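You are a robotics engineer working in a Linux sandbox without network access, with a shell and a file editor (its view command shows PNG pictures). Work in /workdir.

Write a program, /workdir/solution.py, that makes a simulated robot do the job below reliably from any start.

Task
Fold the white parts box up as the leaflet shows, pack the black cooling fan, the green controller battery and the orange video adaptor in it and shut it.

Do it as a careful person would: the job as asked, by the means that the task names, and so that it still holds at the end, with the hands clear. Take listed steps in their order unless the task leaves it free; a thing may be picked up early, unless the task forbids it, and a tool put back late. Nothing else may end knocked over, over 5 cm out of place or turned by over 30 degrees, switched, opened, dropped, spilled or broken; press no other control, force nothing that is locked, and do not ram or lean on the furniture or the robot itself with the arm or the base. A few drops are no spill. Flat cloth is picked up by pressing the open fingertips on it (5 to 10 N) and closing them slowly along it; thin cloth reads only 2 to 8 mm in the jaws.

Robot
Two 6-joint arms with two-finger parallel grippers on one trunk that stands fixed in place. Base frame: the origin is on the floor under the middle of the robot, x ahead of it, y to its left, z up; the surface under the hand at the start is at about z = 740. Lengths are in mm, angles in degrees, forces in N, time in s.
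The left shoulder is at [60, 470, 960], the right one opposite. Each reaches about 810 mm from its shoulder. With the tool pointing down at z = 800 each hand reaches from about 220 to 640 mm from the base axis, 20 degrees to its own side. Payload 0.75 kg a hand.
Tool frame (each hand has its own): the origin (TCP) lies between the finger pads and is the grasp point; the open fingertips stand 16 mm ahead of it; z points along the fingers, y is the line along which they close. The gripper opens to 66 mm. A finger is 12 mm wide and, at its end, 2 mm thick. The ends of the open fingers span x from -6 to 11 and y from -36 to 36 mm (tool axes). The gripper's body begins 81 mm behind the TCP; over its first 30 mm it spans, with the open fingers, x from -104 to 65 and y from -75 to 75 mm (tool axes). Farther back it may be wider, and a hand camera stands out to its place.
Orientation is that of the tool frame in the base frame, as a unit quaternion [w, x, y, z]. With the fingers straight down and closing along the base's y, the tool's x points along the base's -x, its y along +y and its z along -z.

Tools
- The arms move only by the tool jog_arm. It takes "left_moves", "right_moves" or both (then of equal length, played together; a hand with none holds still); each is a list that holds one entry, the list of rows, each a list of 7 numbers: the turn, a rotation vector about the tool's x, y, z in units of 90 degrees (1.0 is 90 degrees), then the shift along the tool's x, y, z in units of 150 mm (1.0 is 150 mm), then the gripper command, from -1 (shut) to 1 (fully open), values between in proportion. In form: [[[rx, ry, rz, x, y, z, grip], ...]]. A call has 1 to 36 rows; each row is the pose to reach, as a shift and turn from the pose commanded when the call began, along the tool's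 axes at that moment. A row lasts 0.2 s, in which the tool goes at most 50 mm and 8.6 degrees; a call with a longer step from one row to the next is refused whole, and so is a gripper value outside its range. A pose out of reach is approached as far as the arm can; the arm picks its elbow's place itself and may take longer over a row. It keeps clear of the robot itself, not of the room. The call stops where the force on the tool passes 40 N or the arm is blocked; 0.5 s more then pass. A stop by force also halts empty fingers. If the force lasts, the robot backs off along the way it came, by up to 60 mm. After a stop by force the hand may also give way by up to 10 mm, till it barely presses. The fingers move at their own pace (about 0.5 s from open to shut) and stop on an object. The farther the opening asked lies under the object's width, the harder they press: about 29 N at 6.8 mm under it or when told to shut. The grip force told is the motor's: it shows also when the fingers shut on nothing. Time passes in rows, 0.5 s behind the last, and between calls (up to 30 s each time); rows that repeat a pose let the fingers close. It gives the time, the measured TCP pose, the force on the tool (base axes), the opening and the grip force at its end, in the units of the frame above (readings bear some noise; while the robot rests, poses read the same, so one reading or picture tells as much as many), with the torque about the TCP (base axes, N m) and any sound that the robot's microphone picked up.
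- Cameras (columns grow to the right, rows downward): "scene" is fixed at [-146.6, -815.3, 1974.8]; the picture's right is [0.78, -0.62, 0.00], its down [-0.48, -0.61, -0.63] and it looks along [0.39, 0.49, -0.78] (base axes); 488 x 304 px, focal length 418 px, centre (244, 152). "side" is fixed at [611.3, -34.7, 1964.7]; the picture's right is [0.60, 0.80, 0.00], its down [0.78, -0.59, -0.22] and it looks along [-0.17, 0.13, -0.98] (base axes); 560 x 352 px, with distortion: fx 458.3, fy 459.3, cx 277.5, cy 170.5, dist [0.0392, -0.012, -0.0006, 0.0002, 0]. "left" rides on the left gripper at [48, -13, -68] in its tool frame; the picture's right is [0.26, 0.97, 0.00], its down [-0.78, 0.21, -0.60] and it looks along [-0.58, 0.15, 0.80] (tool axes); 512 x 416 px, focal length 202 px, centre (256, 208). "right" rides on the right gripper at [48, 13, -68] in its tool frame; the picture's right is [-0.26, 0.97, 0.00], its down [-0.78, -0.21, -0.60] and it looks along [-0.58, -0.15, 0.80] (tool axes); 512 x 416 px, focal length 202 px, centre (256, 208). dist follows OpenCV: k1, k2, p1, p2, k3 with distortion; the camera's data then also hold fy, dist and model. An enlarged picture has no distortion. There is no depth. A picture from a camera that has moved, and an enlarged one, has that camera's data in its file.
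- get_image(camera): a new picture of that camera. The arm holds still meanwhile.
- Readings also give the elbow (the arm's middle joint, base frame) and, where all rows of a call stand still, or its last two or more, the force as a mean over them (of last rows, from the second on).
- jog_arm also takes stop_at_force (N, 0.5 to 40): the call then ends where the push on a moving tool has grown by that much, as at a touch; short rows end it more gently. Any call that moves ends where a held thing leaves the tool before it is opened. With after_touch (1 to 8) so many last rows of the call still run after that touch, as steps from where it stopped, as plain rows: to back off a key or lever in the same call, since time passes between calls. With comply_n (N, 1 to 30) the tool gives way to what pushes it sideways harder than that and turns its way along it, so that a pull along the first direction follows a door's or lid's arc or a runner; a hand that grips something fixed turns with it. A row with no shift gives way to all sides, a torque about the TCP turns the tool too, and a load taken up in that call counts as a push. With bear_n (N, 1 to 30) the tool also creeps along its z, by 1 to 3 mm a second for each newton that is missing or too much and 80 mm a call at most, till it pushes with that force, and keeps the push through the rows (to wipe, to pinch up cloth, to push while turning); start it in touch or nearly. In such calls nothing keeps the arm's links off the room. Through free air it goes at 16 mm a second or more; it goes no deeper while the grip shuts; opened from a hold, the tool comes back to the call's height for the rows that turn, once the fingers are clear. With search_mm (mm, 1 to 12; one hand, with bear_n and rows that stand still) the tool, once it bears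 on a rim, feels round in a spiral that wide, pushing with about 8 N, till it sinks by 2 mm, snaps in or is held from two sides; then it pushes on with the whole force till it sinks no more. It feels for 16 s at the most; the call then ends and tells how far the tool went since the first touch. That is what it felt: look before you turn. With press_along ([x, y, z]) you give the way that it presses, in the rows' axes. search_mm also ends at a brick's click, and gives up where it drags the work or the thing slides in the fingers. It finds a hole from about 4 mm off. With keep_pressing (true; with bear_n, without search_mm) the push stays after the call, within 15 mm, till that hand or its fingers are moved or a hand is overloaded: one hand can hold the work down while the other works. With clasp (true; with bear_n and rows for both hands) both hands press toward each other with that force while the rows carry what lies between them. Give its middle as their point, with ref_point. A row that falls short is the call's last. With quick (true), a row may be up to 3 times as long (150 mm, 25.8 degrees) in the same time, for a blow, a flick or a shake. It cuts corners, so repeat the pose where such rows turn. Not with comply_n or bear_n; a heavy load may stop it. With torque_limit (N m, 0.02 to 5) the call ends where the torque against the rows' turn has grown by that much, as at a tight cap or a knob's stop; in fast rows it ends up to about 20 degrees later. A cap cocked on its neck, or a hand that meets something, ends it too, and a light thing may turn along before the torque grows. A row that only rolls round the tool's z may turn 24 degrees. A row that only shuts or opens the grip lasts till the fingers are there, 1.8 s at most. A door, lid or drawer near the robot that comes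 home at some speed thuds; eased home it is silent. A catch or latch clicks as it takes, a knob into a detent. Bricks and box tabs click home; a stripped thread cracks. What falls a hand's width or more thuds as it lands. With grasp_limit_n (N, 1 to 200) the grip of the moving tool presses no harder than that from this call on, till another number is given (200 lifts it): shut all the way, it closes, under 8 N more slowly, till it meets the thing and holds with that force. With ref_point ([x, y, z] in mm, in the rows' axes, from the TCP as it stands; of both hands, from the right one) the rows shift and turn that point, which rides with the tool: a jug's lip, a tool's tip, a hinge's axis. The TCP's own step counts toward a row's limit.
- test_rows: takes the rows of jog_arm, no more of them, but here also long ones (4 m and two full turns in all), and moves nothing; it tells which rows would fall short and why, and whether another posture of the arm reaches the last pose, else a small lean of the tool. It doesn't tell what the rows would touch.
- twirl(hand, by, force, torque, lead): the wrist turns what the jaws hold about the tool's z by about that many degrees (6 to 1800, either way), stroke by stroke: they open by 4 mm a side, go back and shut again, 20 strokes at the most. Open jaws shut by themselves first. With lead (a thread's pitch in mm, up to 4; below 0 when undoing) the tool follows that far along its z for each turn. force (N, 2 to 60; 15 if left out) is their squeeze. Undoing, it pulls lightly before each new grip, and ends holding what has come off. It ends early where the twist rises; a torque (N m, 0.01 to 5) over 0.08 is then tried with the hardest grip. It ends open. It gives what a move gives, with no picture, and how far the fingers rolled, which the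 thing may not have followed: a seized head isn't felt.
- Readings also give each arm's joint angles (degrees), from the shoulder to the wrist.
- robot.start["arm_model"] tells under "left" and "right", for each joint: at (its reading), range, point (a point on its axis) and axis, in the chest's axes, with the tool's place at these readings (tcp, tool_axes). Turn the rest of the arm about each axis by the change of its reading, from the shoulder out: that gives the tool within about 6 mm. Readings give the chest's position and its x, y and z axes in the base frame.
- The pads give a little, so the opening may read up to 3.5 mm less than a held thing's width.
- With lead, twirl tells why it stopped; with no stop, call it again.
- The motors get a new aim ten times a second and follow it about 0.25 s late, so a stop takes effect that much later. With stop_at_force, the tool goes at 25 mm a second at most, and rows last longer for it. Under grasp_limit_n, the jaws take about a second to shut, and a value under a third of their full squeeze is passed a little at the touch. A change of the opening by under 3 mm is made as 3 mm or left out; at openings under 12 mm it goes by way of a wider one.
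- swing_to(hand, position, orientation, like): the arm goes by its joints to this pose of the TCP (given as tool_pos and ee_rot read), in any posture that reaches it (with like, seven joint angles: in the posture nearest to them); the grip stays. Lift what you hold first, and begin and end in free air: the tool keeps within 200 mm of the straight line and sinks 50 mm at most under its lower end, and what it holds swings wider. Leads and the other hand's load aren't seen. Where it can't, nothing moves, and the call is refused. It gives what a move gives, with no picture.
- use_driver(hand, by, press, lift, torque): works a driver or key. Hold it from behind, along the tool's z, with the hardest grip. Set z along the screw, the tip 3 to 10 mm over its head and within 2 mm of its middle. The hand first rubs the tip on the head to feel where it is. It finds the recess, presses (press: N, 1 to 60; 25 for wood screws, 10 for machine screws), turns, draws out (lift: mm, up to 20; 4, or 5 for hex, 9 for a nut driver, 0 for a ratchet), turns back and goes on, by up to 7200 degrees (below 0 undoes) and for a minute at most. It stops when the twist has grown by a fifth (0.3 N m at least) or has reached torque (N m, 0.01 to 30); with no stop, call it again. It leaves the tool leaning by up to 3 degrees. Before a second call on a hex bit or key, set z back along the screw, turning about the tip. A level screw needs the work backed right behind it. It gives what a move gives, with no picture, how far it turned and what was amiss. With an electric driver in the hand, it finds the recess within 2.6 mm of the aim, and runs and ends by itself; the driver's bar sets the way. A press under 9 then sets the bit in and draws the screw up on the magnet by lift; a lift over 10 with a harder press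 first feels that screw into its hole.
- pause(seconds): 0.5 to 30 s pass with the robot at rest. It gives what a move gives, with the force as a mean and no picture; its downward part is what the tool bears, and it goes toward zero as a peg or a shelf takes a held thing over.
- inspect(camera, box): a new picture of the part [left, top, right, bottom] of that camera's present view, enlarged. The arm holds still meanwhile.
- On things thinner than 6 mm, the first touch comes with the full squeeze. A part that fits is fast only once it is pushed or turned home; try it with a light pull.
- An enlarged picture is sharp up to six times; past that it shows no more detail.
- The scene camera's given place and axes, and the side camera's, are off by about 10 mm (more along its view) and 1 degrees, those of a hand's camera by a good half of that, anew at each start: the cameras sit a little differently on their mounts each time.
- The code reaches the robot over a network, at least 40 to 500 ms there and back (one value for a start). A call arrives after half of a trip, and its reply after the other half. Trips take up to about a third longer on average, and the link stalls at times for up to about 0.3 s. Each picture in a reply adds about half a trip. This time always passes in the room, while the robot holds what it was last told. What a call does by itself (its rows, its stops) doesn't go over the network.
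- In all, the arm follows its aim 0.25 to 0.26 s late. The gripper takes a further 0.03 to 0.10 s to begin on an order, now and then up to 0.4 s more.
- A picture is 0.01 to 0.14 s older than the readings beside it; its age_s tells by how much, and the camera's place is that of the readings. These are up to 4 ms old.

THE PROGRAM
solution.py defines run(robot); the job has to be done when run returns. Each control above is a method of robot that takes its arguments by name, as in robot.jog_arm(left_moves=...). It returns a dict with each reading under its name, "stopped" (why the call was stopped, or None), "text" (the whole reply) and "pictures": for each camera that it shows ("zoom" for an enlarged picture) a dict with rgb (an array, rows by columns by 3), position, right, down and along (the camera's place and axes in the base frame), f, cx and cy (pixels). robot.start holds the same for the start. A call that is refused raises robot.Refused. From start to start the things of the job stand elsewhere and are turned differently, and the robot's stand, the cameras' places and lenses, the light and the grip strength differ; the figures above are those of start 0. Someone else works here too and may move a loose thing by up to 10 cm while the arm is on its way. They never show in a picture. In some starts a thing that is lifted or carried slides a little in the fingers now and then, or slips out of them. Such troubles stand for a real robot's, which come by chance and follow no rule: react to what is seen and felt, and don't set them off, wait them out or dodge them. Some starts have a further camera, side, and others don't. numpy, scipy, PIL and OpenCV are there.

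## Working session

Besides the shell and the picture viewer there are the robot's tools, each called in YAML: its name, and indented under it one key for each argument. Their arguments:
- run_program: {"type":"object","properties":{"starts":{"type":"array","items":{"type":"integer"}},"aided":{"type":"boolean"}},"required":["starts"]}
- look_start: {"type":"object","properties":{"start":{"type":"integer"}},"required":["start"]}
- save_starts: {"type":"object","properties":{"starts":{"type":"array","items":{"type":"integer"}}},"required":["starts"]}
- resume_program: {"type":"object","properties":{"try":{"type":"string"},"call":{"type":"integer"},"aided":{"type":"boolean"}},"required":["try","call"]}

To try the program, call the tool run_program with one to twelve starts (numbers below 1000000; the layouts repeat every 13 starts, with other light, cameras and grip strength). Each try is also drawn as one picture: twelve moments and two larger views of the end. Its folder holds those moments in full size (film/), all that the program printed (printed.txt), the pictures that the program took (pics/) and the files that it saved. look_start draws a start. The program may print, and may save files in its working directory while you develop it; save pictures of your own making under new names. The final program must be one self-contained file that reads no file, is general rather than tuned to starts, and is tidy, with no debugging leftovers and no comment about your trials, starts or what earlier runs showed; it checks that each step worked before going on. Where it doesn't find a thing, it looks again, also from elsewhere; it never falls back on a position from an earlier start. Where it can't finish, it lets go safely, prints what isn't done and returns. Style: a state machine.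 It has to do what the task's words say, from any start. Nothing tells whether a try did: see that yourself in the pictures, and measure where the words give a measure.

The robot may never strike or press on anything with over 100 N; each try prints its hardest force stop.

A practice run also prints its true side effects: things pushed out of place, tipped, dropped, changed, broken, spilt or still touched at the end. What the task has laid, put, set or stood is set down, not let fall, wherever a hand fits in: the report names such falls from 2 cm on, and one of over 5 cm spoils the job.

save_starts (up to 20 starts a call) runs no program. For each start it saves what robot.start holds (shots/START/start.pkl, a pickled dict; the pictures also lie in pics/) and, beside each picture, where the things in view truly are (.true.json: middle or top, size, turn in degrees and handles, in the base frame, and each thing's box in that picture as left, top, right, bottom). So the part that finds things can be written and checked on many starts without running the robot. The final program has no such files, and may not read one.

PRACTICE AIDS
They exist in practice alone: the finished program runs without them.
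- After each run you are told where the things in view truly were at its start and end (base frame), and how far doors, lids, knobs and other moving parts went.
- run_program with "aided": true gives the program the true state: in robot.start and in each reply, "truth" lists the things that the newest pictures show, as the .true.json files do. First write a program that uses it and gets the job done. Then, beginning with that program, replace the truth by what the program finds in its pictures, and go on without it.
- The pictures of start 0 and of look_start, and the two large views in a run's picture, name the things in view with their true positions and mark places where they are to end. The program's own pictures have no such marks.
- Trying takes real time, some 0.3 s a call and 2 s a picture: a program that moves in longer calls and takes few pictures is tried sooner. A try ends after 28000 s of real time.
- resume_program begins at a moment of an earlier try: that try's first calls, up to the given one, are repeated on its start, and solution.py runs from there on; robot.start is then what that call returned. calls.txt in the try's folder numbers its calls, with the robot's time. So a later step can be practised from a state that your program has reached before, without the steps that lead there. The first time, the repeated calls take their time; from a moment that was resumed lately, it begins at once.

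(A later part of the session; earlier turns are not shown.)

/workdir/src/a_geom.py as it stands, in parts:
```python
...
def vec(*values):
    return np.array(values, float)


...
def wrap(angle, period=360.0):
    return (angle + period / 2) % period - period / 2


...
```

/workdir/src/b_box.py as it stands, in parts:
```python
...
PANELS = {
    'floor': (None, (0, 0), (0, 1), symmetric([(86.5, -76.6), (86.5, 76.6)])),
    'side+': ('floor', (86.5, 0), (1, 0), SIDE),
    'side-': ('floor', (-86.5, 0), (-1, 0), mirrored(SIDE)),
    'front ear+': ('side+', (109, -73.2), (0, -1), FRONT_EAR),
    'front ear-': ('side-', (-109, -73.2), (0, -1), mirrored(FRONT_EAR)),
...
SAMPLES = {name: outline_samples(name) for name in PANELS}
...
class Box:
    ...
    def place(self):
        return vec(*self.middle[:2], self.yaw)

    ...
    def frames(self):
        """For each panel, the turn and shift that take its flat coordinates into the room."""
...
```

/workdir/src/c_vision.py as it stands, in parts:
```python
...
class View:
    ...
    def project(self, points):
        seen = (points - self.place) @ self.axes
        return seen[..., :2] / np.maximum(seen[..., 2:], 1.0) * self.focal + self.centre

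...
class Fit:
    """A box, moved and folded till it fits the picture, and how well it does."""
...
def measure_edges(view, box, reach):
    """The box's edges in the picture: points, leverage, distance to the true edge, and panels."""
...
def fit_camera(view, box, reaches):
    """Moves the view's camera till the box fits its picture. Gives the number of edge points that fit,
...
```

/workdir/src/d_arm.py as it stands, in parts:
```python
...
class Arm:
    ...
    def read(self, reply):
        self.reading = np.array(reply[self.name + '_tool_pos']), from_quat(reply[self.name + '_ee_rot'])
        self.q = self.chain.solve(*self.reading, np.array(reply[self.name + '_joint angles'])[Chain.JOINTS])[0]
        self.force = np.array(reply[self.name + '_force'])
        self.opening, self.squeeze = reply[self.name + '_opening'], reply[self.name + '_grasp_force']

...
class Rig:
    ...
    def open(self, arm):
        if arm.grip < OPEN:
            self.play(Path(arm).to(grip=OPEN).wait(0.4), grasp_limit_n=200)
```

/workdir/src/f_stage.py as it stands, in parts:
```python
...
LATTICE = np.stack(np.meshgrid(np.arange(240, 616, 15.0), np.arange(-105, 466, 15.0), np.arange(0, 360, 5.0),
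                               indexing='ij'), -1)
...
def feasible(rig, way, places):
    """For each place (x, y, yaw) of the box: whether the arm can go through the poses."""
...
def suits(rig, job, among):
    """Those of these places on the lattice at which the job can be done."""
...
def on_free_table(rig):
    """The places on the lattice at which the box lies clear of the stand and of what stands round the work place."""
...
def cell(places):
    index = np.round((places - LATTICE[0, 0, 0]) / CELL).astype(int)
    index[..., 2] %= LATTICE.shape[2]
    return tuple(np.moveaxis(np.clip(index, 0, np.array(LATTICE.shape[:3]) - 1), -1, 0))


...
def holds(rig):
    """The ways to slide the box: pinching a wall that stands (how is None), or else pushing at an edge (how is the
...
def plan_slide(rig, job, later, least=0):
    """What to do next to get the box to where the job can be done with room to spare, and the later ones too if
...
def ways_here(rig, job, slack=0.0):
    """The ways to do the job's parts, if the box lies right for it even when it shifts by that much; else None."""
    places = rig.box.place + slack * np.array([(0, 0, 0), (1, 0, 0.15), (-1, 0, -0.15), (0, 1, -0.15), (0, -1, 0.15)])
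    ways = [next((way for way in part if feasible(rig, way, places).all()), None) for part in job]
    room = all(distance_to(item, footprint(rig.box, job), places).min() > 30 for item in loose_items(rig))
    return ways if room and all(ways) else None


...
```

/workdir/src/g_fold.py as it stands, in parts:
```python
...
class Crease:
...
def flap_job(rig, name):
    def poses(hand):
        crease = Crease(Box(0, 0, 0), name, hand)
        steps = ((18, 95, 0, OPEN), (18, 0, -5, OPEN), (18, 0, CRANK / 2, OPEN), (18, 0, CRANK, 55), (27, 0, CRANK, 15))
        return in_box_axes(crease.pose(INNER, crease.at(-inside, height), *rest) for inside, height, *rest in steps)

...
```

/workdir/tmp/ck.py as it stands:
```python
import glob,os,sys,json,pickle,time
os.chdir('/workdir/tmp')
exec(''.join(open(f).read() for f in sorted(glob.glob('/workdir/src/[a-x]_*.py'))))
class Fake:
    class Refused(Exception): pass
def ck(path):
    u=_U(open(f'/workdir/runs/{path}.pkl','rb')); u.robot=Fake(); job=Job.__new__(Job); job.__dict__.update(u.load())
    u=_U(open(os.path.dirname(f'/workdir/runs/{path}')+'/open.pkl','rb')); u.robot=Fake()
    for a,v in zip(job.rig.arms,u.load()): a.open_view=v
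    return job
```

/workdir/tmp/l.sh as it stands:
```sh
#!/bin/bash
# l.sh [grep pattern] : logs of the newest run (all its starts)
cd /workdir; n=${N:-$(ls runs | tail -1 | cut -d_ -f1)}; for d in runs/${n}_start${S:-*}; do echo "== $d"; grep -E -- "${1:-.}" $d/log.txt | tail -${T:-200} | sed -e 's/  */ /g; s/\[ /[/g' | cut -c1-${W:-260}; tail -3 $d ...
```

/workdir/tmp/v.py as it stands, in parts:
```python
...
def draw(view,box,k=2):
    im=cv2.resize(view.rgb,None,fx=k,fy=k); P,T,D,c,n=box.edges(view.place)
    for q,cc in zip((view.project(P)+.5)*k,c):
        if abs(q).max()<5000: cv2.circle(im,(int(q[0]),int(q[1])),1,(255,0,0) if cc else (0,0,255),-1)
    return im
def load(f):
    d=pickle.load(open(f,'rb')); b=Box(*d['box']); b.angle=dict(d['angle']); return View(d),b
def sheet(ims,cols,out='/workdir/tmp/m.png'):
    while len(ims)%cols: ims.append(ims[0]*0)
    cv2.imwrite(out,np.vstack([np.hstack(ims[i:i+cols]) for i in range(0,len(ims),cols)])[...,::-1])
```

```bash
cd /workdir; W=210 tmp/l.sh | grep -v -E "A inside|released|nudged|closed|planned|level|drawn"
```

```text
== runs/096_start9
1738s items #770 battery 0/0 adaptor 5/0
1738s #770 --- carry battery right lean 0 skew 0 lift 26 to [405. -310.]: [414, 6, 741] -6 
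1743s #772 taken: [414, 6, 741] -6 | r e[-4.9 -5. -4.6] F[-1 -1 -7] w33.3 g19.3
1744s #773 carried: [414, 6, 741] -6 | r e[0.4 1.3 -1.8] F[9 4 -5] w33.3 g19.4
1746s #774 down: [414, 6, 741] -6 | r e[-2. 0. -0.7] F[-1 -1 4] w33.3 g19.0
1749s items #776 battery 1/0
1760s items #780 battery 1/0
1760s #780 --- carry battery right lean 0 skew 0 lift 26 to [420. -220.]: [414, 6, 741] -6 
1765s #782 taken: [414, 6, 741] -6 | r e[-1.1 -0.9 -1.7] F[4 2 -7] w33.3 g19.5
1766s #783 carried: [414, 6, 741] -6 | r e[-1.2 1.2 -1.2] F[-8 -6 0] w33.3 g19.4
1768s #784 down: [414, 6, 741] -6 | r e[-1.9 0.6 -0.2] F[0 1 3] w33.3 g19.5
1771s items #786 battery 0/-0 adaptor 4/0
1781s items #790 battery 0/-0 adaptor 4/0
1781s #790 --- carry battery right lean 0 skew 0 lift 26 to [390. -325.]: [414, 6, 741] -6 
1786s #792 taken: [414, 6, 741] -6 | r e[-1.2 -0.7 -1.4] F[6 4 -8] w33.3 g17.7
1787s #793 carried: [414, 6, 741] -6 | r e[0.7 -3. -1.3] F[9 5 -6] w33.3 g17.6
1789s #794 down: [414, 6, 741] -6 | r e[-0.1 -3. 3.3] F[-6 -3 17] w33.3 g17.3
1792s items #796 battery 1/-0
1803s items #800 battery 1/-0
1803s #800 --- carry battery right lean 0 skew 0 lift 26 to [420. -235.]: [414, 6, 741] -6 
1807s #802 taken: [414, 6, 741] -6 | r e[-4.3 -2.8 -0.8] F[2 2 -7] w33.3 g20.4
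1808s #803 carried: [414, 6, 741] -6 | r e[-2. -0.6 -1.9] F[-8 -5 0] w33.3 g19.4
1810s #804 down: [414, 6, 741] -6 | r e[-0.9 -0. -0.8] F[-3 -3 8] w33.3 g19.3
1813s items #806 battery 0/0 fan 2/-1
1822s items #810 battery 0/-0 fan 2/-1
1822s #810 --- carry battery right lean 0 skew 0 lift 26 to [405. -310.]: [414, 6, 741] -6 
1826s #812 taken: [414, 6, 741] -6 | r e[-1.9 -2.4 -2.6] F[2 2 -8] w33.3 g18.9
1828s #813 carried: [414, 6, 741] -6 | r e[2.1 -0.4 -0.8] F[9 4 -6] w33.3 g18.9
1829s #814 down: [414, 6, 741] -6 | r e[-0.4 -1. 0.2] F[-1 0 6] w33.3 g18.9
1832s items #816 battery 0/0
1840s items #820 battery 1/0
1840s #820 --- carry battery right lean 0 skew 0 lift 26 to [420. -220.]: [414, 6, 741] -6 
1845s #822 taken: [414, 6, 741] -6 | r e[-2.2 -1.1 -0.8] F[4 2 -8] w33.3 g19.2
1846s #823 carried: [414, 6, 741] -6 | r e[-0.6 1.5 1. ] F[-8 -6 1] w33.3 g18.8
1848s #824 down: [414, 6, 741] -6 | r e[-0.9 0.8 -0.3] F[0 0 5] w33.3 g18.8
1851s items #826 battery 1/0 adaptor 3/1
1859s items #830 battery 1/0 adaptor 5/-1
1859s #830 --- carry battery right lean 0 skew 0 lift 26 to [405. -310.]: [414, 6, 741] -6 
1864s #832 taken: [414, 6, 741] -6 | r e[-1.1 -0.4 -1.9] F[7 5 -7] w33.3 g19.9
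1865s #833 carried: [414, 6, 741] -6 | r e[-0.8 -0.4 -1.2] F[8 4 -6] w33.3 g19.3
1867s #834 down: [414, 6, 741] -6 | r e[-3. -2.5 -0.8] F[-3 -1 4] w33.3 g19.5
1870s items #836 battery 1/-0
1878s items #840 battery 1/0
1878s #840 --- carry battery right lean 0 skew 0 lift 26 to [420. -220.]: [414, 6, 741] -6 
1883s #842 taken: [414, 6, 741] -6 | r e[-2.6 -1.9 -1.8] F[2 0 -8] w33.3 g19.6
1884s #843 carried: [414, 6, 741] -6 | r e[-3.4 0.1 -2.6] F[-8 -7 1] w33.3 g19.7
1886s #844 down: [414, 6, 741] -6 | r e[-1.9 0.6 -0.7] F[-1 1 6] w33.3 g19.3
1889s items #846 battery 0/-0 adaptor 3/1
1889s MISHAP the box cannot be brought to where it can be worked on
1889s STATE fold_lid_flaps #846 cpu 169
1897s see #849 n402 0.75 d[0.2 -1.6] -0.0 wing-=13+96 WRONG
1914s items #854 battery 0/0 adaptor 4/0
1914s #854 --- carry battery right lean 0 skew 0 lift 26 to [390. -325.]: [414, 6, 741] -6 
1918s #856 taken: [414, 6, 741] -6 | r e[-1. 0.2 -1. ] F[7 5 -7] w33.3 g17.4
1920s #857 carried: [414, 6, 741] -6 | r e[-1.2 -1.3 -2.1] F[9 3 -6] w33.3 g17.4
1921s #858 down: [414, 6, 741] -6 | r e[-3.4 -2.6 -1.2] F[-3 -1 8] w33.3 g17.5
1924s items #860 battery 1/-1
1936s items #864 battery 1/-0
1936s #864 --- carry battery right lean 0 skew 0 lift 26 to [420. -235.]: [414, 6, 741] -6 
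1941s #866 taken: [414, 6, 741] -6 | r e[-2.5 -2.5 -2. ] F[2 0 -7] w33.3 g19.6
1942s #867 carried: [414, 6, 741] -6 | r e[-1.5 -1.1 -4.1] F[-8 -5 2] w33.3 g19.4
1944s #868 down: [414, 6, 741] -6 | r e[-2. -1.1 -1. ] F[2 2 2] w33.3 g19.5
1947s items #870 battery 0/0 fan 1/-1
1958s items #874 battery 0/1 fan 2/-1
1958s #874 --- carry battery right lean 0 skew 0 lift 26 to [390. -325.]: [414, 6, 741] -6 
1963s #876 taken: [414, 6, 741] -6 | r e[-1.3 -1.5 -2.7] F[4 4 -7] w33.3 g19.2
1964s #877 carried: [414, 6, 741] -6 | r e[-0.5 0.3 -3.1] F[8 4 -5] w33.3 g19.0
1966s #878 down: [414, 6, 741] -6 | r e[-1.3 -1.7 -0.8] F[-2 0 10] w33.3 g19.9
1969s items #880 battery 1/0
1981s items #884 battery 1/-1
1981s #884 --- carry battery right lean 0 skew 0 lift 26 to [420. -235.]: [414, 6, 741] -6 
1985s #886 taken: [414, 6, 741] -6 | r e[-2.3 -1.1 -1.4] F[4 2 -8] w33.3 g18.9
1987s #887 carried: [414, 6, 741] -6 | r e[-2.6 -1.2 -2.5] F[-8 -5 2] w33.3 g18.7
1988s #888 down: [414, 6, 741] -6 | r e[-1. -0.7 -1.1] F[0 0 6] w33.3 g19.3
1992s items #890 battery 1/0 fan 2/-1
2003s items #894 battery 1/0 fan 2/-1
2003s #894 --- carry battery right lean 0 skew 0 lift 26 to [390. -325.]: [414, 6, 741] -6 
2008s #896 taken: [414, 6, 741] -6 | r e[-1.9 -0.8 -1.4] F[7 5 -7] w33.3 g17.7
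2009s #897 carried: [414, 6, 741] -6 | r e[0.4 -0.6 0.3] F[8 3 -5] w33.3 g17.4
2010s #898 down: [414, 6, 741] -6 | r e[-1. -1.3 -1.6] F[0 0 7] w33.3 g17.6
2014s items #900 battery 1/-0
2024s items #904 battery 1/0
2024s #904 --- carry battery right lean 0 skew 0 lift 26 to [420. -235.]: [414, 6, 741] -6 
2029s #906 taken: [414, 6, 741] -6 | r e[-4.4 -1.7 -1.4] F[2 1 -7] w33.3 g19.4
2030s #907 carried: [414, 6, 741] -6 | r e[-0.8 -0.4 -2. ] F[-8 -5 2] w33.3 g19.8
2032s #908 down: [414, 6, 741] -6 | r e[-0.3 -0.2 -0.5] F[-4 -2 7] w33.3 g19.2
2035s items #910 battery 0/1 fan 2/-1
2048s items #914 battery 1/1 fan 2/0
2048s #914 --- carry battery right lean 0 skew 0 lift 26 to [390. -325.]: [414, 6, 741] -6 
2053s #916 taken: [414, 6, 741] -6 | r e[-0.8 -1.3 -1.3] F[8 5 -8] w33.3 g19.0
 !! #917 stopped in row 4 (right hand): the held thing left the tool; F[-0.1 0.3 0.3] [1.6 0.4 0. ]
2058s #921 carried: [414, 6, 741] -6 | r e[-0.8 0.1 0.5] F[2 1 -4] w0.0 g15.6
2061s items #923 battery 1/0
2072s items #927 battery 1/-1
2072s #927 --- carry battery right lean 0 skew 0 lift 26 to [435. -220.]: [414, 6, 741] -6 
2077s #929 taken: [414, 6, 741] -6 | r e[-0.7 -0.1 -1.5] F[7 4 -7] w33.3 g18.7
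2079s #930 carried: [414, 6, 741] -6 | r e[-0.5 0.4 -1. ] F[-8 -5 1] w33.3 g19.1
2080s #931 down: [414, 6, 741] -6 | r e[2.4 2.1 8.8] F[-6 -4 20] w33.3 g18.7
2084s items #933 battery 0/-0 adaptor 5/-1
2096s items #937 battery 0/-0 adaptor 5/0
2096s #937 --- carry battery right lean 0 skew 0 lift 26 to [405. -310.]: [414, 6, 741] -6 
2100s #939 taken: [414, 6, 741] -6 | r e[-1.2 0.6 -2.1] F[5 4 -7] w33.3 g19.3
2101s #940 carried: [414, 6, 741] -6 | r e[0.5 1. 0.4] F[8 4 -6] w33.3 g19.5
2103s #941 down: [414, 6, 741] -6 | r e[-2.1 -1.4 -0.6] F[-1 -1 7] w33.3 g19.5
2106s items #943 battery 1/-0
2116s items #947 battery 1/-0
2116s #947 --- carry battery right lean 0 skew 0 lift 26 to [420. -220.]: [414, 6, 741] -6 
2120s #949 taken: [414, 6, 741] -6 | r e[-3.6 -1.6 -3.3] F[0 1 -7] w33.3 g17.0
2121s #950 carried: [414, 6, 741] -6 | r e[-1.2 -1.1 -1.4] F[-9 -6 2] w33.3 g17.5
2123s #951 down: [414, 6, 741] -6 | r e[-0.4 -0.6 -0.6] F[0 0 4] w33.3 g16.9
2126s items #953 battery 1/-0 adaptor 4/0
2140s items #957 battery 1/0 adaptor 5/-2
2140s #957 --- carry battery right lean 0 skew 0 lift 26 to [405. -310.]: [414, 6, 741] -6 
2145s #959 taken: [414, 6, 741] -6 | r e[-2.5 -3.1 -2.8] F[1 1 -7] w33.3 g19.4
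2146s #960 carried: [414, 6, 741] -6 | r e[0.4 0.2 0.5] F[9 5 -5] w33.3 g19.6
2148s #961 down: [414, 6, 741] -6 | r e[-1.7 -1. -0. ] F[0 0 3] w33.3 g19.7
2151s items #963 battery 1/0
2168s items #967 battery 1/-0
2168s #967 --- carry battery right lean 0 skew 0 lift 26 to [420. -220.]: [414, 6, 741] -6 
2173s #969 taken: [414, 6, 741] -6 | r e[-0. -1.5 -1.2] F[4 2 -7] w33.3 g19.3
2174s #970 carried: [414, 6, 741] -6 | r e[-2.2 -0.1 -1.5] F[-8 -6 3] w33.3 g19.3
2176s #971 down: [414, 6, 741] -6 | r e[-0.2 -0.4 0.2] F[2 0 6] w33.3 g19.8
2179s items #973 battery 1/1 adaptor 4/-0
2179s MISHAP the box cannot be brought to where it can be worked on
2179s STATE fold_lid_flaps #973 cpu 263
2187s see #976 n400 0.71 d[1.1 -0.8] 0.1 wing-=13+95 REJECTED []
2195s see #978 n478 0.75 d[1.4 -0.7] 0.3 wing-=13+95 WRONG
2213s items #983 battery 0/-0 adaptor 5/0
2213s #983 --- carry battery right lean 0 skew 0 lift 26 to [390. -325.]: [414, 6, 741] -6 
2217s #985 taken: [414, 6, 741] -6 | r e[-2.2 -2.2 -1.1] F[5 2 -6] w33.3 g17.7
2219s #986 carried: [414, 6, 741] -6 | r e[1.7 0.8 2.7] F[8 3 -6] w33.3 g18.1
2220s #987 down: [414, 6, 741] -6 | r e[-0.9 -0.7 0. ] F[0 0 6] w33.3 g17.4
2224s items #989 battery 1/-0
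2232s items #993 battery 1/-0
2232s #993 --- carry battery right lean 0 skew 0 lift 26 to [420. -235.]: [414, 6, 741] -6 
2237s #995 taken: [414, 6, 741] -6 | r e[-2.4 -0.4 -1.7] F[2 1 -8] w33.3 g19.8
2238s #996 carried: [414, 6, 741] -6 | r e[-0.1 -2. -3. ] F[-7 -5 0] w33.3 g19.6
2240s #997 down: [414, 6, 741] -6 | r e[-1.7 -2.4 -1.8] F[-4 -3 5] w33.3 g19.0
2243s items #999 battery 1/0 fan 1/-1
2252s items #1003 battery 1/0 fan 2/-1
2252s #1003 --- carry battery right lean 0 skew 0 lift 26 to [390. -325.]: [414, 6, 741] -6 
2257s #1005 taken: [414, 6, 741] -6 | r e[-2.6 -2.2 -2. ] F[3 1 -7] w33.3 g19.8
2258s #1006 carried: [414, 6, 741] -6 | r e[-1. 1.2 -1.5] F[8 4 -6] w33.3 g19.4
2260s #1007 down: [414, 6, 741] -6 | r e[-3. 0.2 -1.6] F[-2 -1 4] w33.3 g19.4
2263s items #1009 battery 1/-0
2272s items #1013 battery 0/0
2272s #1013 --- carry battery right lean 0 skew 0 lift 26 to [420. -235.]: [414, 6, 741] -6 
2277s #1015 taken: [414, 6, 741] -6 | r e[-3.6 -0.1 -2.4] F[1 1 -8] w33.3 g18.7
2278s #1016 carried: [414, 6, 741] -6 | r e[-0.6 -0.8 -0.3] F[-8 -6 1] w33.3 g18.8
2280s #1017 down: [414, 6, 741] -6 | r e[-0.1 -0.3 -0.3] F[1 1 8] w33.3 g19.4
2283s items #1019 battery 1/-1 fan 2/-1
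2291s items #1023 battery 0/0 fan 2/-1
2291s #1023 --- carry battery right lean 0 skew 0 lift 26 to [390. -325.]: [414, 6, 741] -6 
2295s #1025 taken: [414, 6, 741] -6 | r e[-1.8 -0. -3.1] F[5 3 -7] w33.3 g19.2
2297s #1026 carried: [414, 6, 741] -6 | r e[-0.1 -0.3 1.3] F[7 4 -5] w33.3 g19.1
2298s #1027 down: [414, 6, 741] -6 | r e[-2.7 -1.6 -0.4] F[0 0 2] w33.3 g18.8
2301s items #1029 battery 1/-0
2311s items #1033 battery 1/-0
2311s #1033 --- carry battery right lean 0 skew 0 lift 26 to [420. -235.]: [414, 6, 741] -6 
2316s #1035 taken: [414, 6, 741] -6 | r e[-2.6 -1.6 -2.1] F[2 2 -8] w33.3 g19.7
2317s #1036 carried: [414, 6, 741] -6 | r e[-2.1 -0.6 -1.4] F[-8 -5 1] w33.3 g20.1
2319s #1037 down: [414, 6, 741] -6 | r e[-1.7 -0.7 -0.6] F[-2 -2 8] w33.3 g19.5
2322s items #1039 battery 0/-1 fan 1/-1
2330s items #1043 battery 1/-0 fan 2/-3
2330s #1043 --- carry battery right lean 0 skew 0 lift 26 to [390. -325.]: [414, 6, 741] -6 
2335s #1045 taken: [414, 6, 741] -6 | r e[-1.6 -0.8 -1.5] F[6 4 -7] w33.3 g18.9
2336s #1046 carried: [414, 6, 741] -6 | r e[-0.3 0.4 -3.4] F[8 3 -6] w33.3 g19.2
2338s #1047 down: [414, 6, 741] -6 | r e[-1.2 -1. -1.5] F[-2 -1 9] w33.3 g19.7
2341s items #1049 battery 1/-0
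2349s items #1053 battery 1/0
2349s #1053 --- carry battery right lean 0 skew 0 lift 26 to [420. -235.]: [414, 6, 741] -6 
2354s #1055 taken: [414, 6, 741] -6 | r e[-2.7 0.5 -3.4] F[4 2 -8] w33.3 g18.0
2355s #1056 carried: [414, 6, 741] -6 | r e[-4.7 -0.2 -2.4] F[-7 -5 1] w33.3 g19.1
2356s #1057 down: [414, 6, 741] -6 | r e[-2.6 1.2 -0.7] F[1 1 3] w33.3 g19.6
2360s items #1059 battery 1/0 fan 1/-1
2368s items #1063 battery 1/1 fan 2/-1
2368s #1063 --- carry battery right lean 0 skew 0 lift 26 to [390. -325.]: [414, 6, 741] -6 
2372s #1065 taken: [414, 6, 741] -6 | r e[-3. -0.6 -2.5] F[2 1 -7] w33.3 g17.4
2374s #1066 carried: [414, 6, 741] -6 | r e[-0.6 1. -2.3] F[8 5 -6] w33.3 g17.3
2375s #1067 down: [414, 6, 741] -6 | r e[-1. -0.3 -1.8] F[1 1 7] w33.3 g17.3
2379s items #1069 battery 1/0
2389s items #1073 battery 1/0
2389s #1073 --- carry battery right lean 0 skew 0 lift 26 to [420. -235.]: [414, 6, 741] -6 
2393s #1075 taken: [414, 6, 741] -6 | r e[-2. -0.9 -2.9] F[5 2 -7] w33.3 g19.3
2395s #1076 carried: [414, 6, 741] -6 | r e[-2.3 0.3 -3.8] F[-8 -4 2] w33.3 g19.4
2396s #1077 down: [414, 6, 741] -6 | r e[-0.8 -0.1 -2.1] F[0 0 3] w33.3 g19.6
2400s items #1079 battery 0/0 fan 1/-1
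2408s items #1083 battery 0/-0 fan 2/-0
2408s #1083 --- carry battery right lean 0 skew 0 lift 26 to [390. -325.]: [414, 6, 741] -6 
2412s #1085 taken: [414, 6, 741] -6 | r e[-3.3 -2.3 -1.5] F[3 2 -6] w33.3 g19.9
2414s #1086 carried: [414, 6, 741] -6 | r e[2.4 1.2 -0.5] F[9 4 -5] w33.3 g20.0
2415s #1087 down: [414, 6, 741] -6 | r e[0.4 1.3 0.1] F[1 0 9] w33.3 g19.9
2419s items #1089 battery 1/0
2427s items #1093 battery 1/0
2427s #1093 --- carry battery right lean 0 skew 0 lift 26 to [420. -235.]: [414, 6, 741] -6 
2431s #1095 taken: [414, 6, 741] -6 | r e[-2.9 -1.7 -1.6] F[2 1 -8] w33.3 g17.1
 !! #1096 stopped in row 4 (right hand): the held thing left the tool; F[-0.6 0.4 0.9] [-1.7 -1.7 -0.2]
2436s #1100 carried: [414, 6, 741] -6 | r e[-1.4 0.4 -1.7] F[-9 -5 2] w0.0 g10.6
2439s items #1102 battery 1/-0 fan 2/-1
2439s MISHAP the box cannot be brought to where it can be worked on
Not done: stopped while folding the lid's wings and flap in: dev stop
```

```bash
cd /workdir; W=170 T=2000 tmp/l.sh | grep -v -E "A inside|released|nudged|planned|drawn|taken|carried|down:|items|carry|left the tool" | awk '$1+0>1130 && $1+0<1900' | head -70; which python3; ls runs/096_start9/pics | wc -l
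```

```text
1132s #476 held: [397, -21, 745] -15 t2 side-=88 | l e[0.9 -2.7 2.6] F[2 -4 15] w0.0 g25.8
1134s #478 pressed 20: [397, -22, 745] -15 t2 | l e[0.7 -2.8 2.4] F[0 0 18] w0.0 g25.9
1136s #480 pressed 25: [397, -22, 745] -15 t2 top=70 inner=110 | l e[0.5 -2.6 2.2] F[3 -5 23] w0.0 g25.9
1138s MISHAP a pose was out of reach
1138s STATE roll_in #482 cpu 14
1156s see #490 n261 0.86 d[-0.3 0.1] -0.5 side+=80-2 side-=78-1 front=52+3 inner=105-3 REJECTED ['side+']
1161s see #492 n375 0.81 d[0.1 -0.9] -0.6 side+=80-1 front=52+5 inner=105-5 
1161s #492 --- roll 0: [408, -19, 741] -15 side+=80 side-=78 front ear+=79 front ear-=78 front=52 top=39 inner=66
1172s see #495 hov n213 0.63 d[0.7 1. ] -0.5 REJECTED []
1179s see #497 n342 0.79 d[-0.4 -0.6] -0.5 front=52+5 inner=105-4 
1191s #499 squared: [409, -19, 741] -16 front=50 | r e[2. 0.2 -0.8] F[0 0 -7] w44.0 g0.0
1199s see #502 hov n137 0.78 d[0.3 0.9] 0.1 
1204s #503 squared: [407, -17, 741] -15 front ear-=76 front=48 | l e[-0.7 1.1 -1.4] F[2 -3 -5] w43.7 g0.1
1209s #507 held: [408, -18, 742] -15 | l e[0.8 -1.9 -0.1] F[-2 3 17] w0.0 g26.2
1213s see #509 hov n129 0.66 d[0.2 -0.9] -0.7 
1242s #532 pinched: [410, -16, 743] -15 t1 side+=88 front ear+=90 front ear-=90 front=90 top=64 inner=116 | r e[-3.8 5. -0.1] F[3 6 -3] w8.9 g8.6 || e[2.8 0. -0. ] F[2 -2
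1254s #541 held: [415, -19, 744] -16 t2 side-=88 inner=114 | l e[0.4 -2.1 3.3] F[0 0 14] w0.0 g25.9
1256s #543 pressed 20: [415, -19, 745] -16 t2 top=71 inner=110 | l e[0.4 -1.8 2.7] F[2 0 18] w0.0 g26.3
1259s #546 pressed 25: [415, -19, 745] -16 t2 top=78 inner=102 | l e[-0. -1.3 1.7] F[7 -9 23] w0.0 g25.7
1267s #550 held: [416, -20, 745] -16 t2 | l e[1.6 -1.7 -0.1] F[2 0 15] w0.0 g25.8
1278s see #555 n313 0.74 d[-0.2 -0.8] 0.0 
1278s STATE roll_in #555 cpu 24
1278s STATE fold_lid_flaps #555 cpu 24
1287s see #558 hov n189 0.75 d[-0.3 -2. ] -0.0 
1287s #558 --- back ear- left -1 at 71: [416, -20, 741] -16 
1294s #559 swept: [416, -19, 741] -15 back ear-=147 | l e[3.4 2.9 -1. ] F[-5 7 19] w51.1 g0.1
1304s see #564 n467 0.83 d[0.9 -1.3] -0.6 side-=89-0 back ear-=84-0 
1304s STATE fold_lid_flaps #564 cpu 27
1304s #564 --- slide left pinch [-87.2 0. 25.9] to [405. 15. 360.]: [411, -20, 741] -15 
1312s see #566 hov n199 0.77 d[2.6 -1.8] -0.7 
1324s see #571 n406 0.81 d[0.8 -0.3] -0.6 side-=89-1 
1328s see #573 hov n68 0.84 d[-0.6 0.1] -0.6 
1328s #573 --- wing- left 1 at 0: [407, 13, 741] 0 
1334s level -0.7 -1.2 gap 0.2
1340s #578 closed: [406, 13, 742] 0 | l e[0.1 2. 0.3] F[1 -1 13] w59.2 g8.5
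1344s #579 cranked: [411, 13, 741] -2 wing-=32 | l e[4.1 5.2 -6.4] F[-5 2 6] w30.0 g0.1
1353s see #582 n439 0.81 d[0.2 -0.8] -0.4 wing-=32-1 REJECTED ['wing-']
1356s see #584 n405 0.79 d[-0.2 -0.9] -0.4 wing-=32+0 REJECTED ['wing-']
1360s see #586 n461 0.83 d[0.8 -1.1] -0.4 wing-=32+32 WRONG
1360s STATE fold_lid_flaps #586 cpu 38
1365s see #588 hov n75 0.54 d[-0. -0.3] -0.5 REJECTED []
1368s see #590 n582 0.87 d[0.5 -0.3] -0.5 wing-=32+51 WRONG
1370s #591 --- wing- left 1 at 83: [413, 12, 741] -2 
1380s #596 folded: [412, 5, 742] -6 | l e[-2.6 -0.5 -2. ] F[-13 4 11] w22.2 g0.0
1391s see #600 n433 0.76 d[-0. -1.1] -0.0 wing-=13+49 REJECTED ['wing-']
1396s see #602 n387 0.81 d[1. -1.] 0.2 wing-=13+86 WRONG
1396s STATE fold_lid_flaps #602 cpu 43
1637s MISHAP the box cannot be brought to where it can be worked on
1637s STATE fold_lid_flaps #722 cpu 103
1644s see #725 n342 0.73 d[0.8 -1.7] 0.2 wing-=13+86 WRONG
1889s MISHAP the box cannot be brought to where it can be worked on
1889s STATE fold_lid_flaps #846 cpu 169
1897s see #849 n402 0.75 d[0.2 -1.6] -0.0 wing-=13+96 WRONG
/bin/python3
360
```

```bash
cd /workdir; cat tmp/v.py; grep -E "!!" runs/096_start9/log.txt | grep -v "left the tool" | cut -c1-200; cat > tmp/t20.py <<'E'
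exec(open('/workdir/tmp/ck.py').read())
job=ck('096_start9/job0602'); rig=job.rig
print(rig.box.place, {k:round(v) for k,v in rig.box.angle.items()}, rig.caution, rig.far_limit, {n:i.middle[:2] for n,i in rig.items.items()})
j=flap_job(rig,'wing+')
for s in (0,3,9): print(s, ways_here(rig,j,s) is not None)
free=on_free_table(rig); fits=suits(rig,j,free); print(free.sum(), fits.sum())
near=LATTICE[fits]; d=np.abs(wrap(near-rig.box.place,vec(1e4,1e4,360))*(1,1,2)).sum(1); print(near[np.argsort(d)[:12]])
print([(h.arm.name,h.poses[0][0].round(),feasible(rig,h,rig.box.place[None])[0]) for h in holds(rig)])
print(plan_slide(rig,j,[]))
E
OMP_NUM_THREADS=1 python3 tmp/t20.py
```

```text
import sys,pickle,time,json,glob
for f in('a_geom','b_box','c_vision'): exec(open(f'/workdir/src/{f}.py').read())
np.set_printoptions(precision=2,suppress=True,linewidth=200)
TRUE={'floor':'','side+':' right side','side-':' left side','front ear+':' right front ear','front ear-':' left front ear','back ear+':' right back ear','back ear-':' left back ear','front':' front wall','top':' wall top','inner':' inner wall','back':' back wall','lid':' lid','wing+':' right lid wing','wing-':' left lid wing','flap':' lid flap'}
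def draw(view,box,k=2):
    im=cv2.resize(view.rgb,None,fx=k,fy=k); P,T,D,c,n=box.edges(view.place)
    for q,cc in zip((view.project(P)+.5)*k,c):
        if abs(q).max()<5000: cv2.circle(im,(int(q[0]),int(q[1])),1,(255,0,0) if cc else (0,0,255),-1)
    return im
def load(f):
    d=pickle.load(open(f,'rb')); b=Box(*d['box']); b.angle=dict(d['angle']); return View(d),b
def sheet(ims,cols,out='/workdir/tmp/m.png'):
    while len(ims)%cols: ims.append(ims[0]*0)
    cv2.imwrite(out,np.vstack([np.hstack(ims[i:i+cols]) for i in range(0,len(ims),cols)])[...,::-1])
   !! #468 left hand out of reach: row 14 (row 14: the arm would meet the other arm; short by 6.0 mm and 0.0 degrees) F[-6.2 10.8  1.4] [ 8.3  8.6 -5.7]
   !! #481 left hand out of reach: row 5 (row 5: the arm would meet the other arm; short by 10.0 mm and 1.0 degrees) F[ 3.9 -7.1 -6.5] [ 3.1  4.2 -2.7]
   !! #484 left hand out of reach: row 2 (row 2: the arm would meet the other arm; short by 4.0 mm and 0.0 degrees) F[-1.7  2.  -5. ] [ 2.5  4.1 -3.4]
   !! #547 heard: click, click F[-0.4  0.1 -5.2] [ 3.8  4.7 -2.9]
[411.2   8.4 354.6] {'floor': 0, 'side+': 88, 'side-': 88, 'front ear+': 89, 'front ear-': 89, 'back ear+': 80, 'back ear-': 83, 'front': 90, 'top': 74, 'inner': 104, 'back': 2, 'lid': -1, 'wing+': 1, 'wing-': 100, 'flap': 0} 5.0 715.0546614240328 {'battery': array([ 471.5, -189.4]), 'adaptor': array([ 586.1, -196.6]), 'fan': array([ 332.8, -251.6])}
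0 False
3 False
9 False
22002 5466
[[405.  15. 355.]
 [405.  15.   0.]
 [405.   0.   0.]
 [420.  15.   0.]
 [420.   0.   0.]
 [390.  15. 355.]
 [405.  30. 355.]
 [390.   0. 355.]
 [420.  30. 355.]
 [405.  15.   5.]
 [405.   0.   5.]
 [420.  15.   5.]]
[('left', array([87.,  0., 26.]), np.False_), ('right', array([87.,  0., 26.]), np.False_), ('left', array([87.,  0., 26.]), np.False_), ('right', array([87.,  0., 26.]), np.False_), ('left', array([ 87., -35.,  26.]), np.False_), ('right', array([ 87., -35.,  26.]), np.False_), ('left', array([ 87., -35.,  26.]), np.False_), ('right', array([ 87., -35.,  26.]), np.False_), ('left', array([87., 35., 26.]), np.False_), ('right', array([87., 35., 26.]), np.False_), ('left', array([87., 35., 26.]), np.False_), ('right', array([87., 35., 26.]), np.False_), ('left', array([-87.,   0.,  26.]), np.True_), ('right', array([-87.,   0.,  26.]), np.False_), ('left', array([-87.,   0.,  26.]), np.True_), ('right', array([-87.,   0.,  26.]), np.False_), ('left', array([-87., -35.,  26.]), np.False_), ('right', array([-87., -35.,  26.]), np.True_), ('left', array([-87., -35.,  26.]), np.False_), ('right', array([-87., -35.,  26.]), np.True_), ('left', array([-87.,  35.,  26.]), np.True_), ('right', array([-87.,  35.,  26.]), np.False_), ('left', array([-87.,  35.,  26.]), np.True_), ('right', array([-87.,  35.,  26.]), np.False_)]
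((), None)
```

```bash
cd /workdir; cat >> tmp/t20.py <<'E'
_bs=best_slide
def best_slide(rig,grasps,costs):
    here=rig.box.place; print('cost here',costs[cell(here)],cell(here),'min',costs.min(),'better',(costs<costs[cell(here)]-25).sum(),len(grasps))
    for h,w in grasps: print(h.arm.name,h.poses[0][0].round(),w.sum(),(w&(costs<costs[cell(here)]-25)).sum(),w[cell(here)])
    i,j_,k=cell(here); print(costs[i-3:i+4,j_-2:j_+8,k]); print(costs[i-3:i+4,j_-2:j_+8,0])
    return _bs(rig,grasps,costs)
print(plan_slide(rig,j,[]))
E
OMP_NUM_THREADS=1 python3 tmp/t20.py | tail -26
```

```text
 [405.   0.   5.]
 [420.  15.   5.]]
[('left', array([87.,  0., 26.]), np.False_), ('right', array([87.,  0., 26.]), np.False_), ('left', array([87.,  0., 26.]), np.False_), ('right', array([87.,  0., 26.]), np.False_), ('left', array([ 87., -35.,  26.]), np.False_), ('right', array([ 87., -35.,  26.]), np.False_), ('left', array([ 87., -35.,  26.]), np.False_), ('right', array([ 87., -35.,  26.]), np.False_), ('left', array([87., 35., 26.]), np.False_), ('right', array([87., 35., 26.]), np.False_), ('left', array([87., 35., 26.]), np.False_), ('right', array([87., 35., 26.]), np.False_), ('left', array([-87.,   0.,  26.]), np.True_), ('right', array([-87.,   0.,  26.]), np.False_), ('left', array([-87.,   0.,  26.]), np.True_), ('right', array([-87.,   0.,  26.]), np.False_), ('left', array([-87., -35.,  26.]), np.False_), ('right', array([-87., -35.,  26.]), np.True_), ('left', array([-87., -35.,  26.]), np.False_), ('right', array([-87., -35.,  26.]), np.True_), ('left', array([-87.,  35.,  26.]), np.True_), ('right', array([-87.,  35.,  26.]), np.False_), ('left', array([-87.,  35.,  26.]), np.True_), ('right', array([-87.,  35.,  26.]), np.False_)]
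((), None)
cost here 20.0 (np.int64(11), np.int64(8), np.int64(71)) min 0.0 better 0 6
left [-87.   0.  26.] 11721 0 True
left [-87.   0.  26.] 11903 0 True
right [-87. -35.  26.] 787 0 True
right [-87. -35.  26.] 892 0 True
left [-87.  35.  26.] 12577 0 True
left [-87.  35.  26.] 12565 0 True
[[10. 10.  0. 10. 20. 20. 35. 45. 60. 70.]
 [20. 10. 10. 10. 20. 20. 30. 30. 45. 55.]
 [20. 20. 10. 10. 20. 20. 30. 30. 40. 40.]
 [30. 30. 20. 20. 10. 20. 30. 30. 40. 40.]
 [40. 30. 30. 20. 20. 20. 30. 30. 40. 40.]
 [40. 40. 30. 30. 30. 20. 20. 30. 40. 40.]
 [50. 40. 40. 40. 30. 30. 30. 30. 30. 40.]]
[[ 0.  0.  0.  0. 10. 10. 25. 35. 50. 60.]
 [10.  0.  0.  0. 10. 10. 20. 20. 35. 45.]
 [10. 10.  0.  0. 10. 10. 20. 20. 30. 30.]
 [20. 20. 10. 10.  0. 10. 20. 20. 30. 30.]
 [30. 20. 20. 10. 10. 10. 20. 20. 30. 30.]
 [30. 30. 20. 20. 20. 10. 10. 20. 30. 30.]
 [40. 30. 30. 30. 20. 20. 20. 20. 20. 30.]]
((), None)
```

```bash
cd /workdir; cat > tmp/t21.py <<'E'
exec(open('/workdir/tmp/v.py').read())
ims=[]
for n in (582,584,586,590,600,602):
    v,b=load(f'/workdir/runs/096_start9/v{n:04d}.pkl'); F=Fit(v,b,{}); im=draw(v,F.box,3)
    R,t=F.box.frames()['wing-']; c=(v.project(R@(-90,195,0)+t)*3).astype(int); im=np.pad(im,((230,230),(230,230),(0,0)))
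    ims.append(im[c[1]:c[1]+460,c[0]:c[0]+460]); f=F.fitting[F.owners=='wing-']; print(n,f.sum(),len(f),F.box.angle['wing-'])
sheet(ims,3)
E
OMP_NUM_THREADS=1 python3 tmp/t21.py
```

```text
582 17 34 31.87954715283636
584 14 27 32.444008703676545
586 12 32 31.261869469391105
590 31 51 31.805377691444818
600 28 40 12.997991264146458
602 28 40 12.953421532136929
```

View /workdir/tmp/m.png

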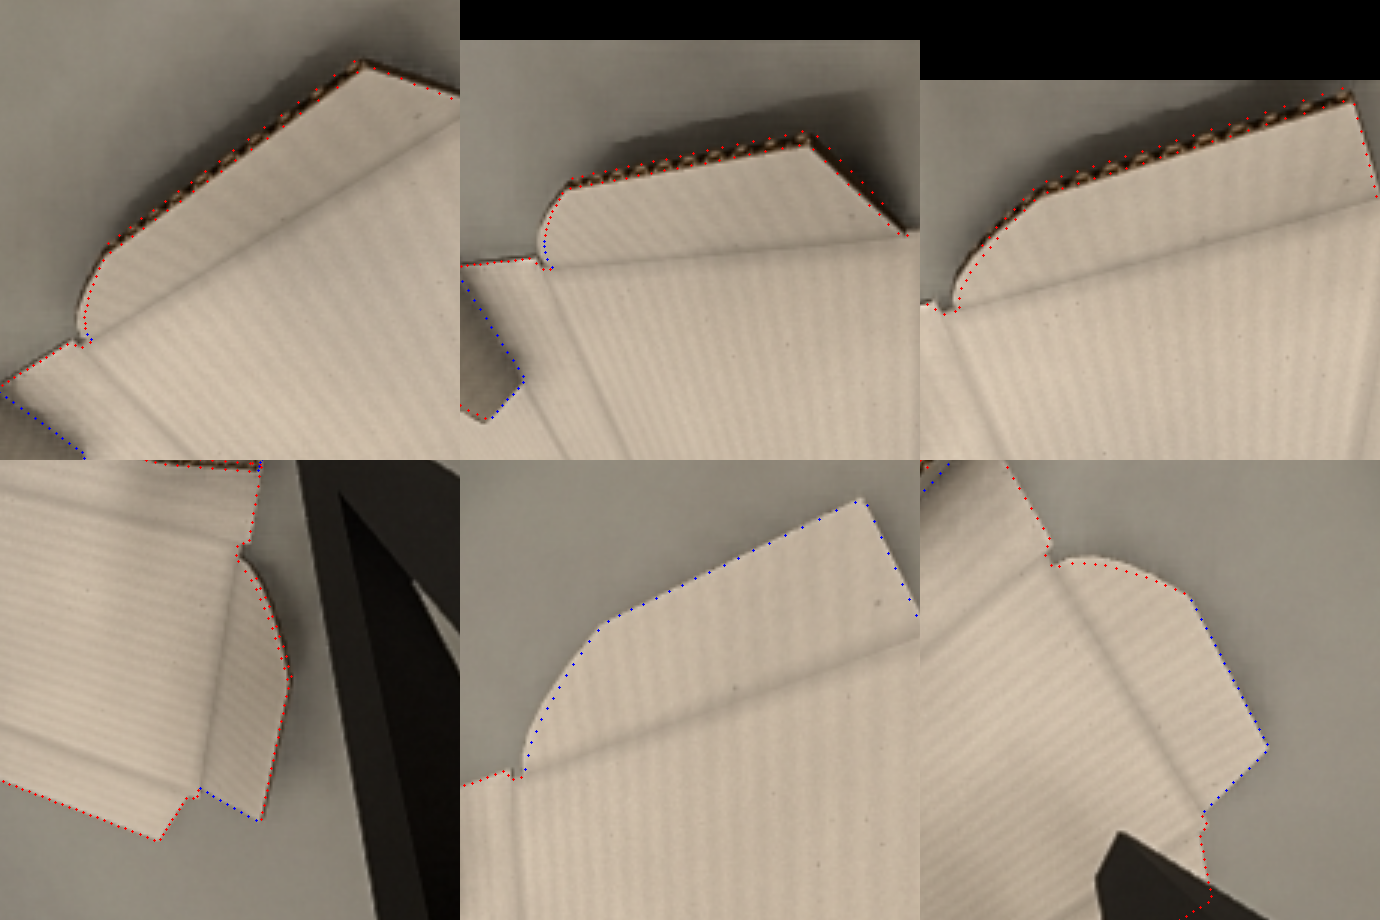

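```bash
cd /workdir; cat > tmp/t22.py <<'E'
exec(open('/workdir/tmp/v.py').read())
rows=collections.defaultdict(list)
fs=sorted(glob.glob('/workdir/runs/09[46]_*/v*.pkl'))
for f in fs[::2]:
    v,b=load(f)
    F=Fit(v,b,{})
    if F.share<0.7 or F.count<200: continue
    b=F.box; fit_camera(v,b,(2,2)); P,L,o,n=measure_edges(v,b,5); fr=b.frames()
    for name in PANELS:
        m=(n==name)&~np.isnan(o)
        if not m.any(): continue
        R,t=fr[name]; p=(P[m]-t)@R; S,N,cut=SAMPLES[name]
        i=np.linalg.norm(p[:,None,:2]-S[:,:2],axis=2).argmin(1); lev=(L[m]*(N[i]@R.T)).sum(1)
        for k,a,l in zip(i,o[m],lev):
            if abs(l)>0.55 and cut[k]: rows[name.rstrip('+-'),round(abs(S[k,0])),round(S[k,1])].append(a/l)
out=collections.defaultdict(list)
for (name,u,v),x in sorted(rows.items(),key=lambda r:(r[0][0],r[0][2],r[0][1])):
    if len(x)>5 and abs(np.median(x))>0.8: out[name].append(f'({u},{v}){np.median(x):+.1f}')
for k,x in out.items(): print(k,' '.join(x))
E
OMP_NUM_THREADS=1 python3 tmp/t22.py
```

```text
floor (86,75)-1.2
lid (82,259)+0.8 (82,263)+0.8
wing (84,130)+1.9 (89,132)+2.7 (92,135)+2.6 (96,138)+3.0 (98,141)+2.7 (101,144)+2.7 (104,147)+2.5 (106,150)+2.2 (109,153)+1.8 (111,157)+1.5 (113,160)+1.1
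```

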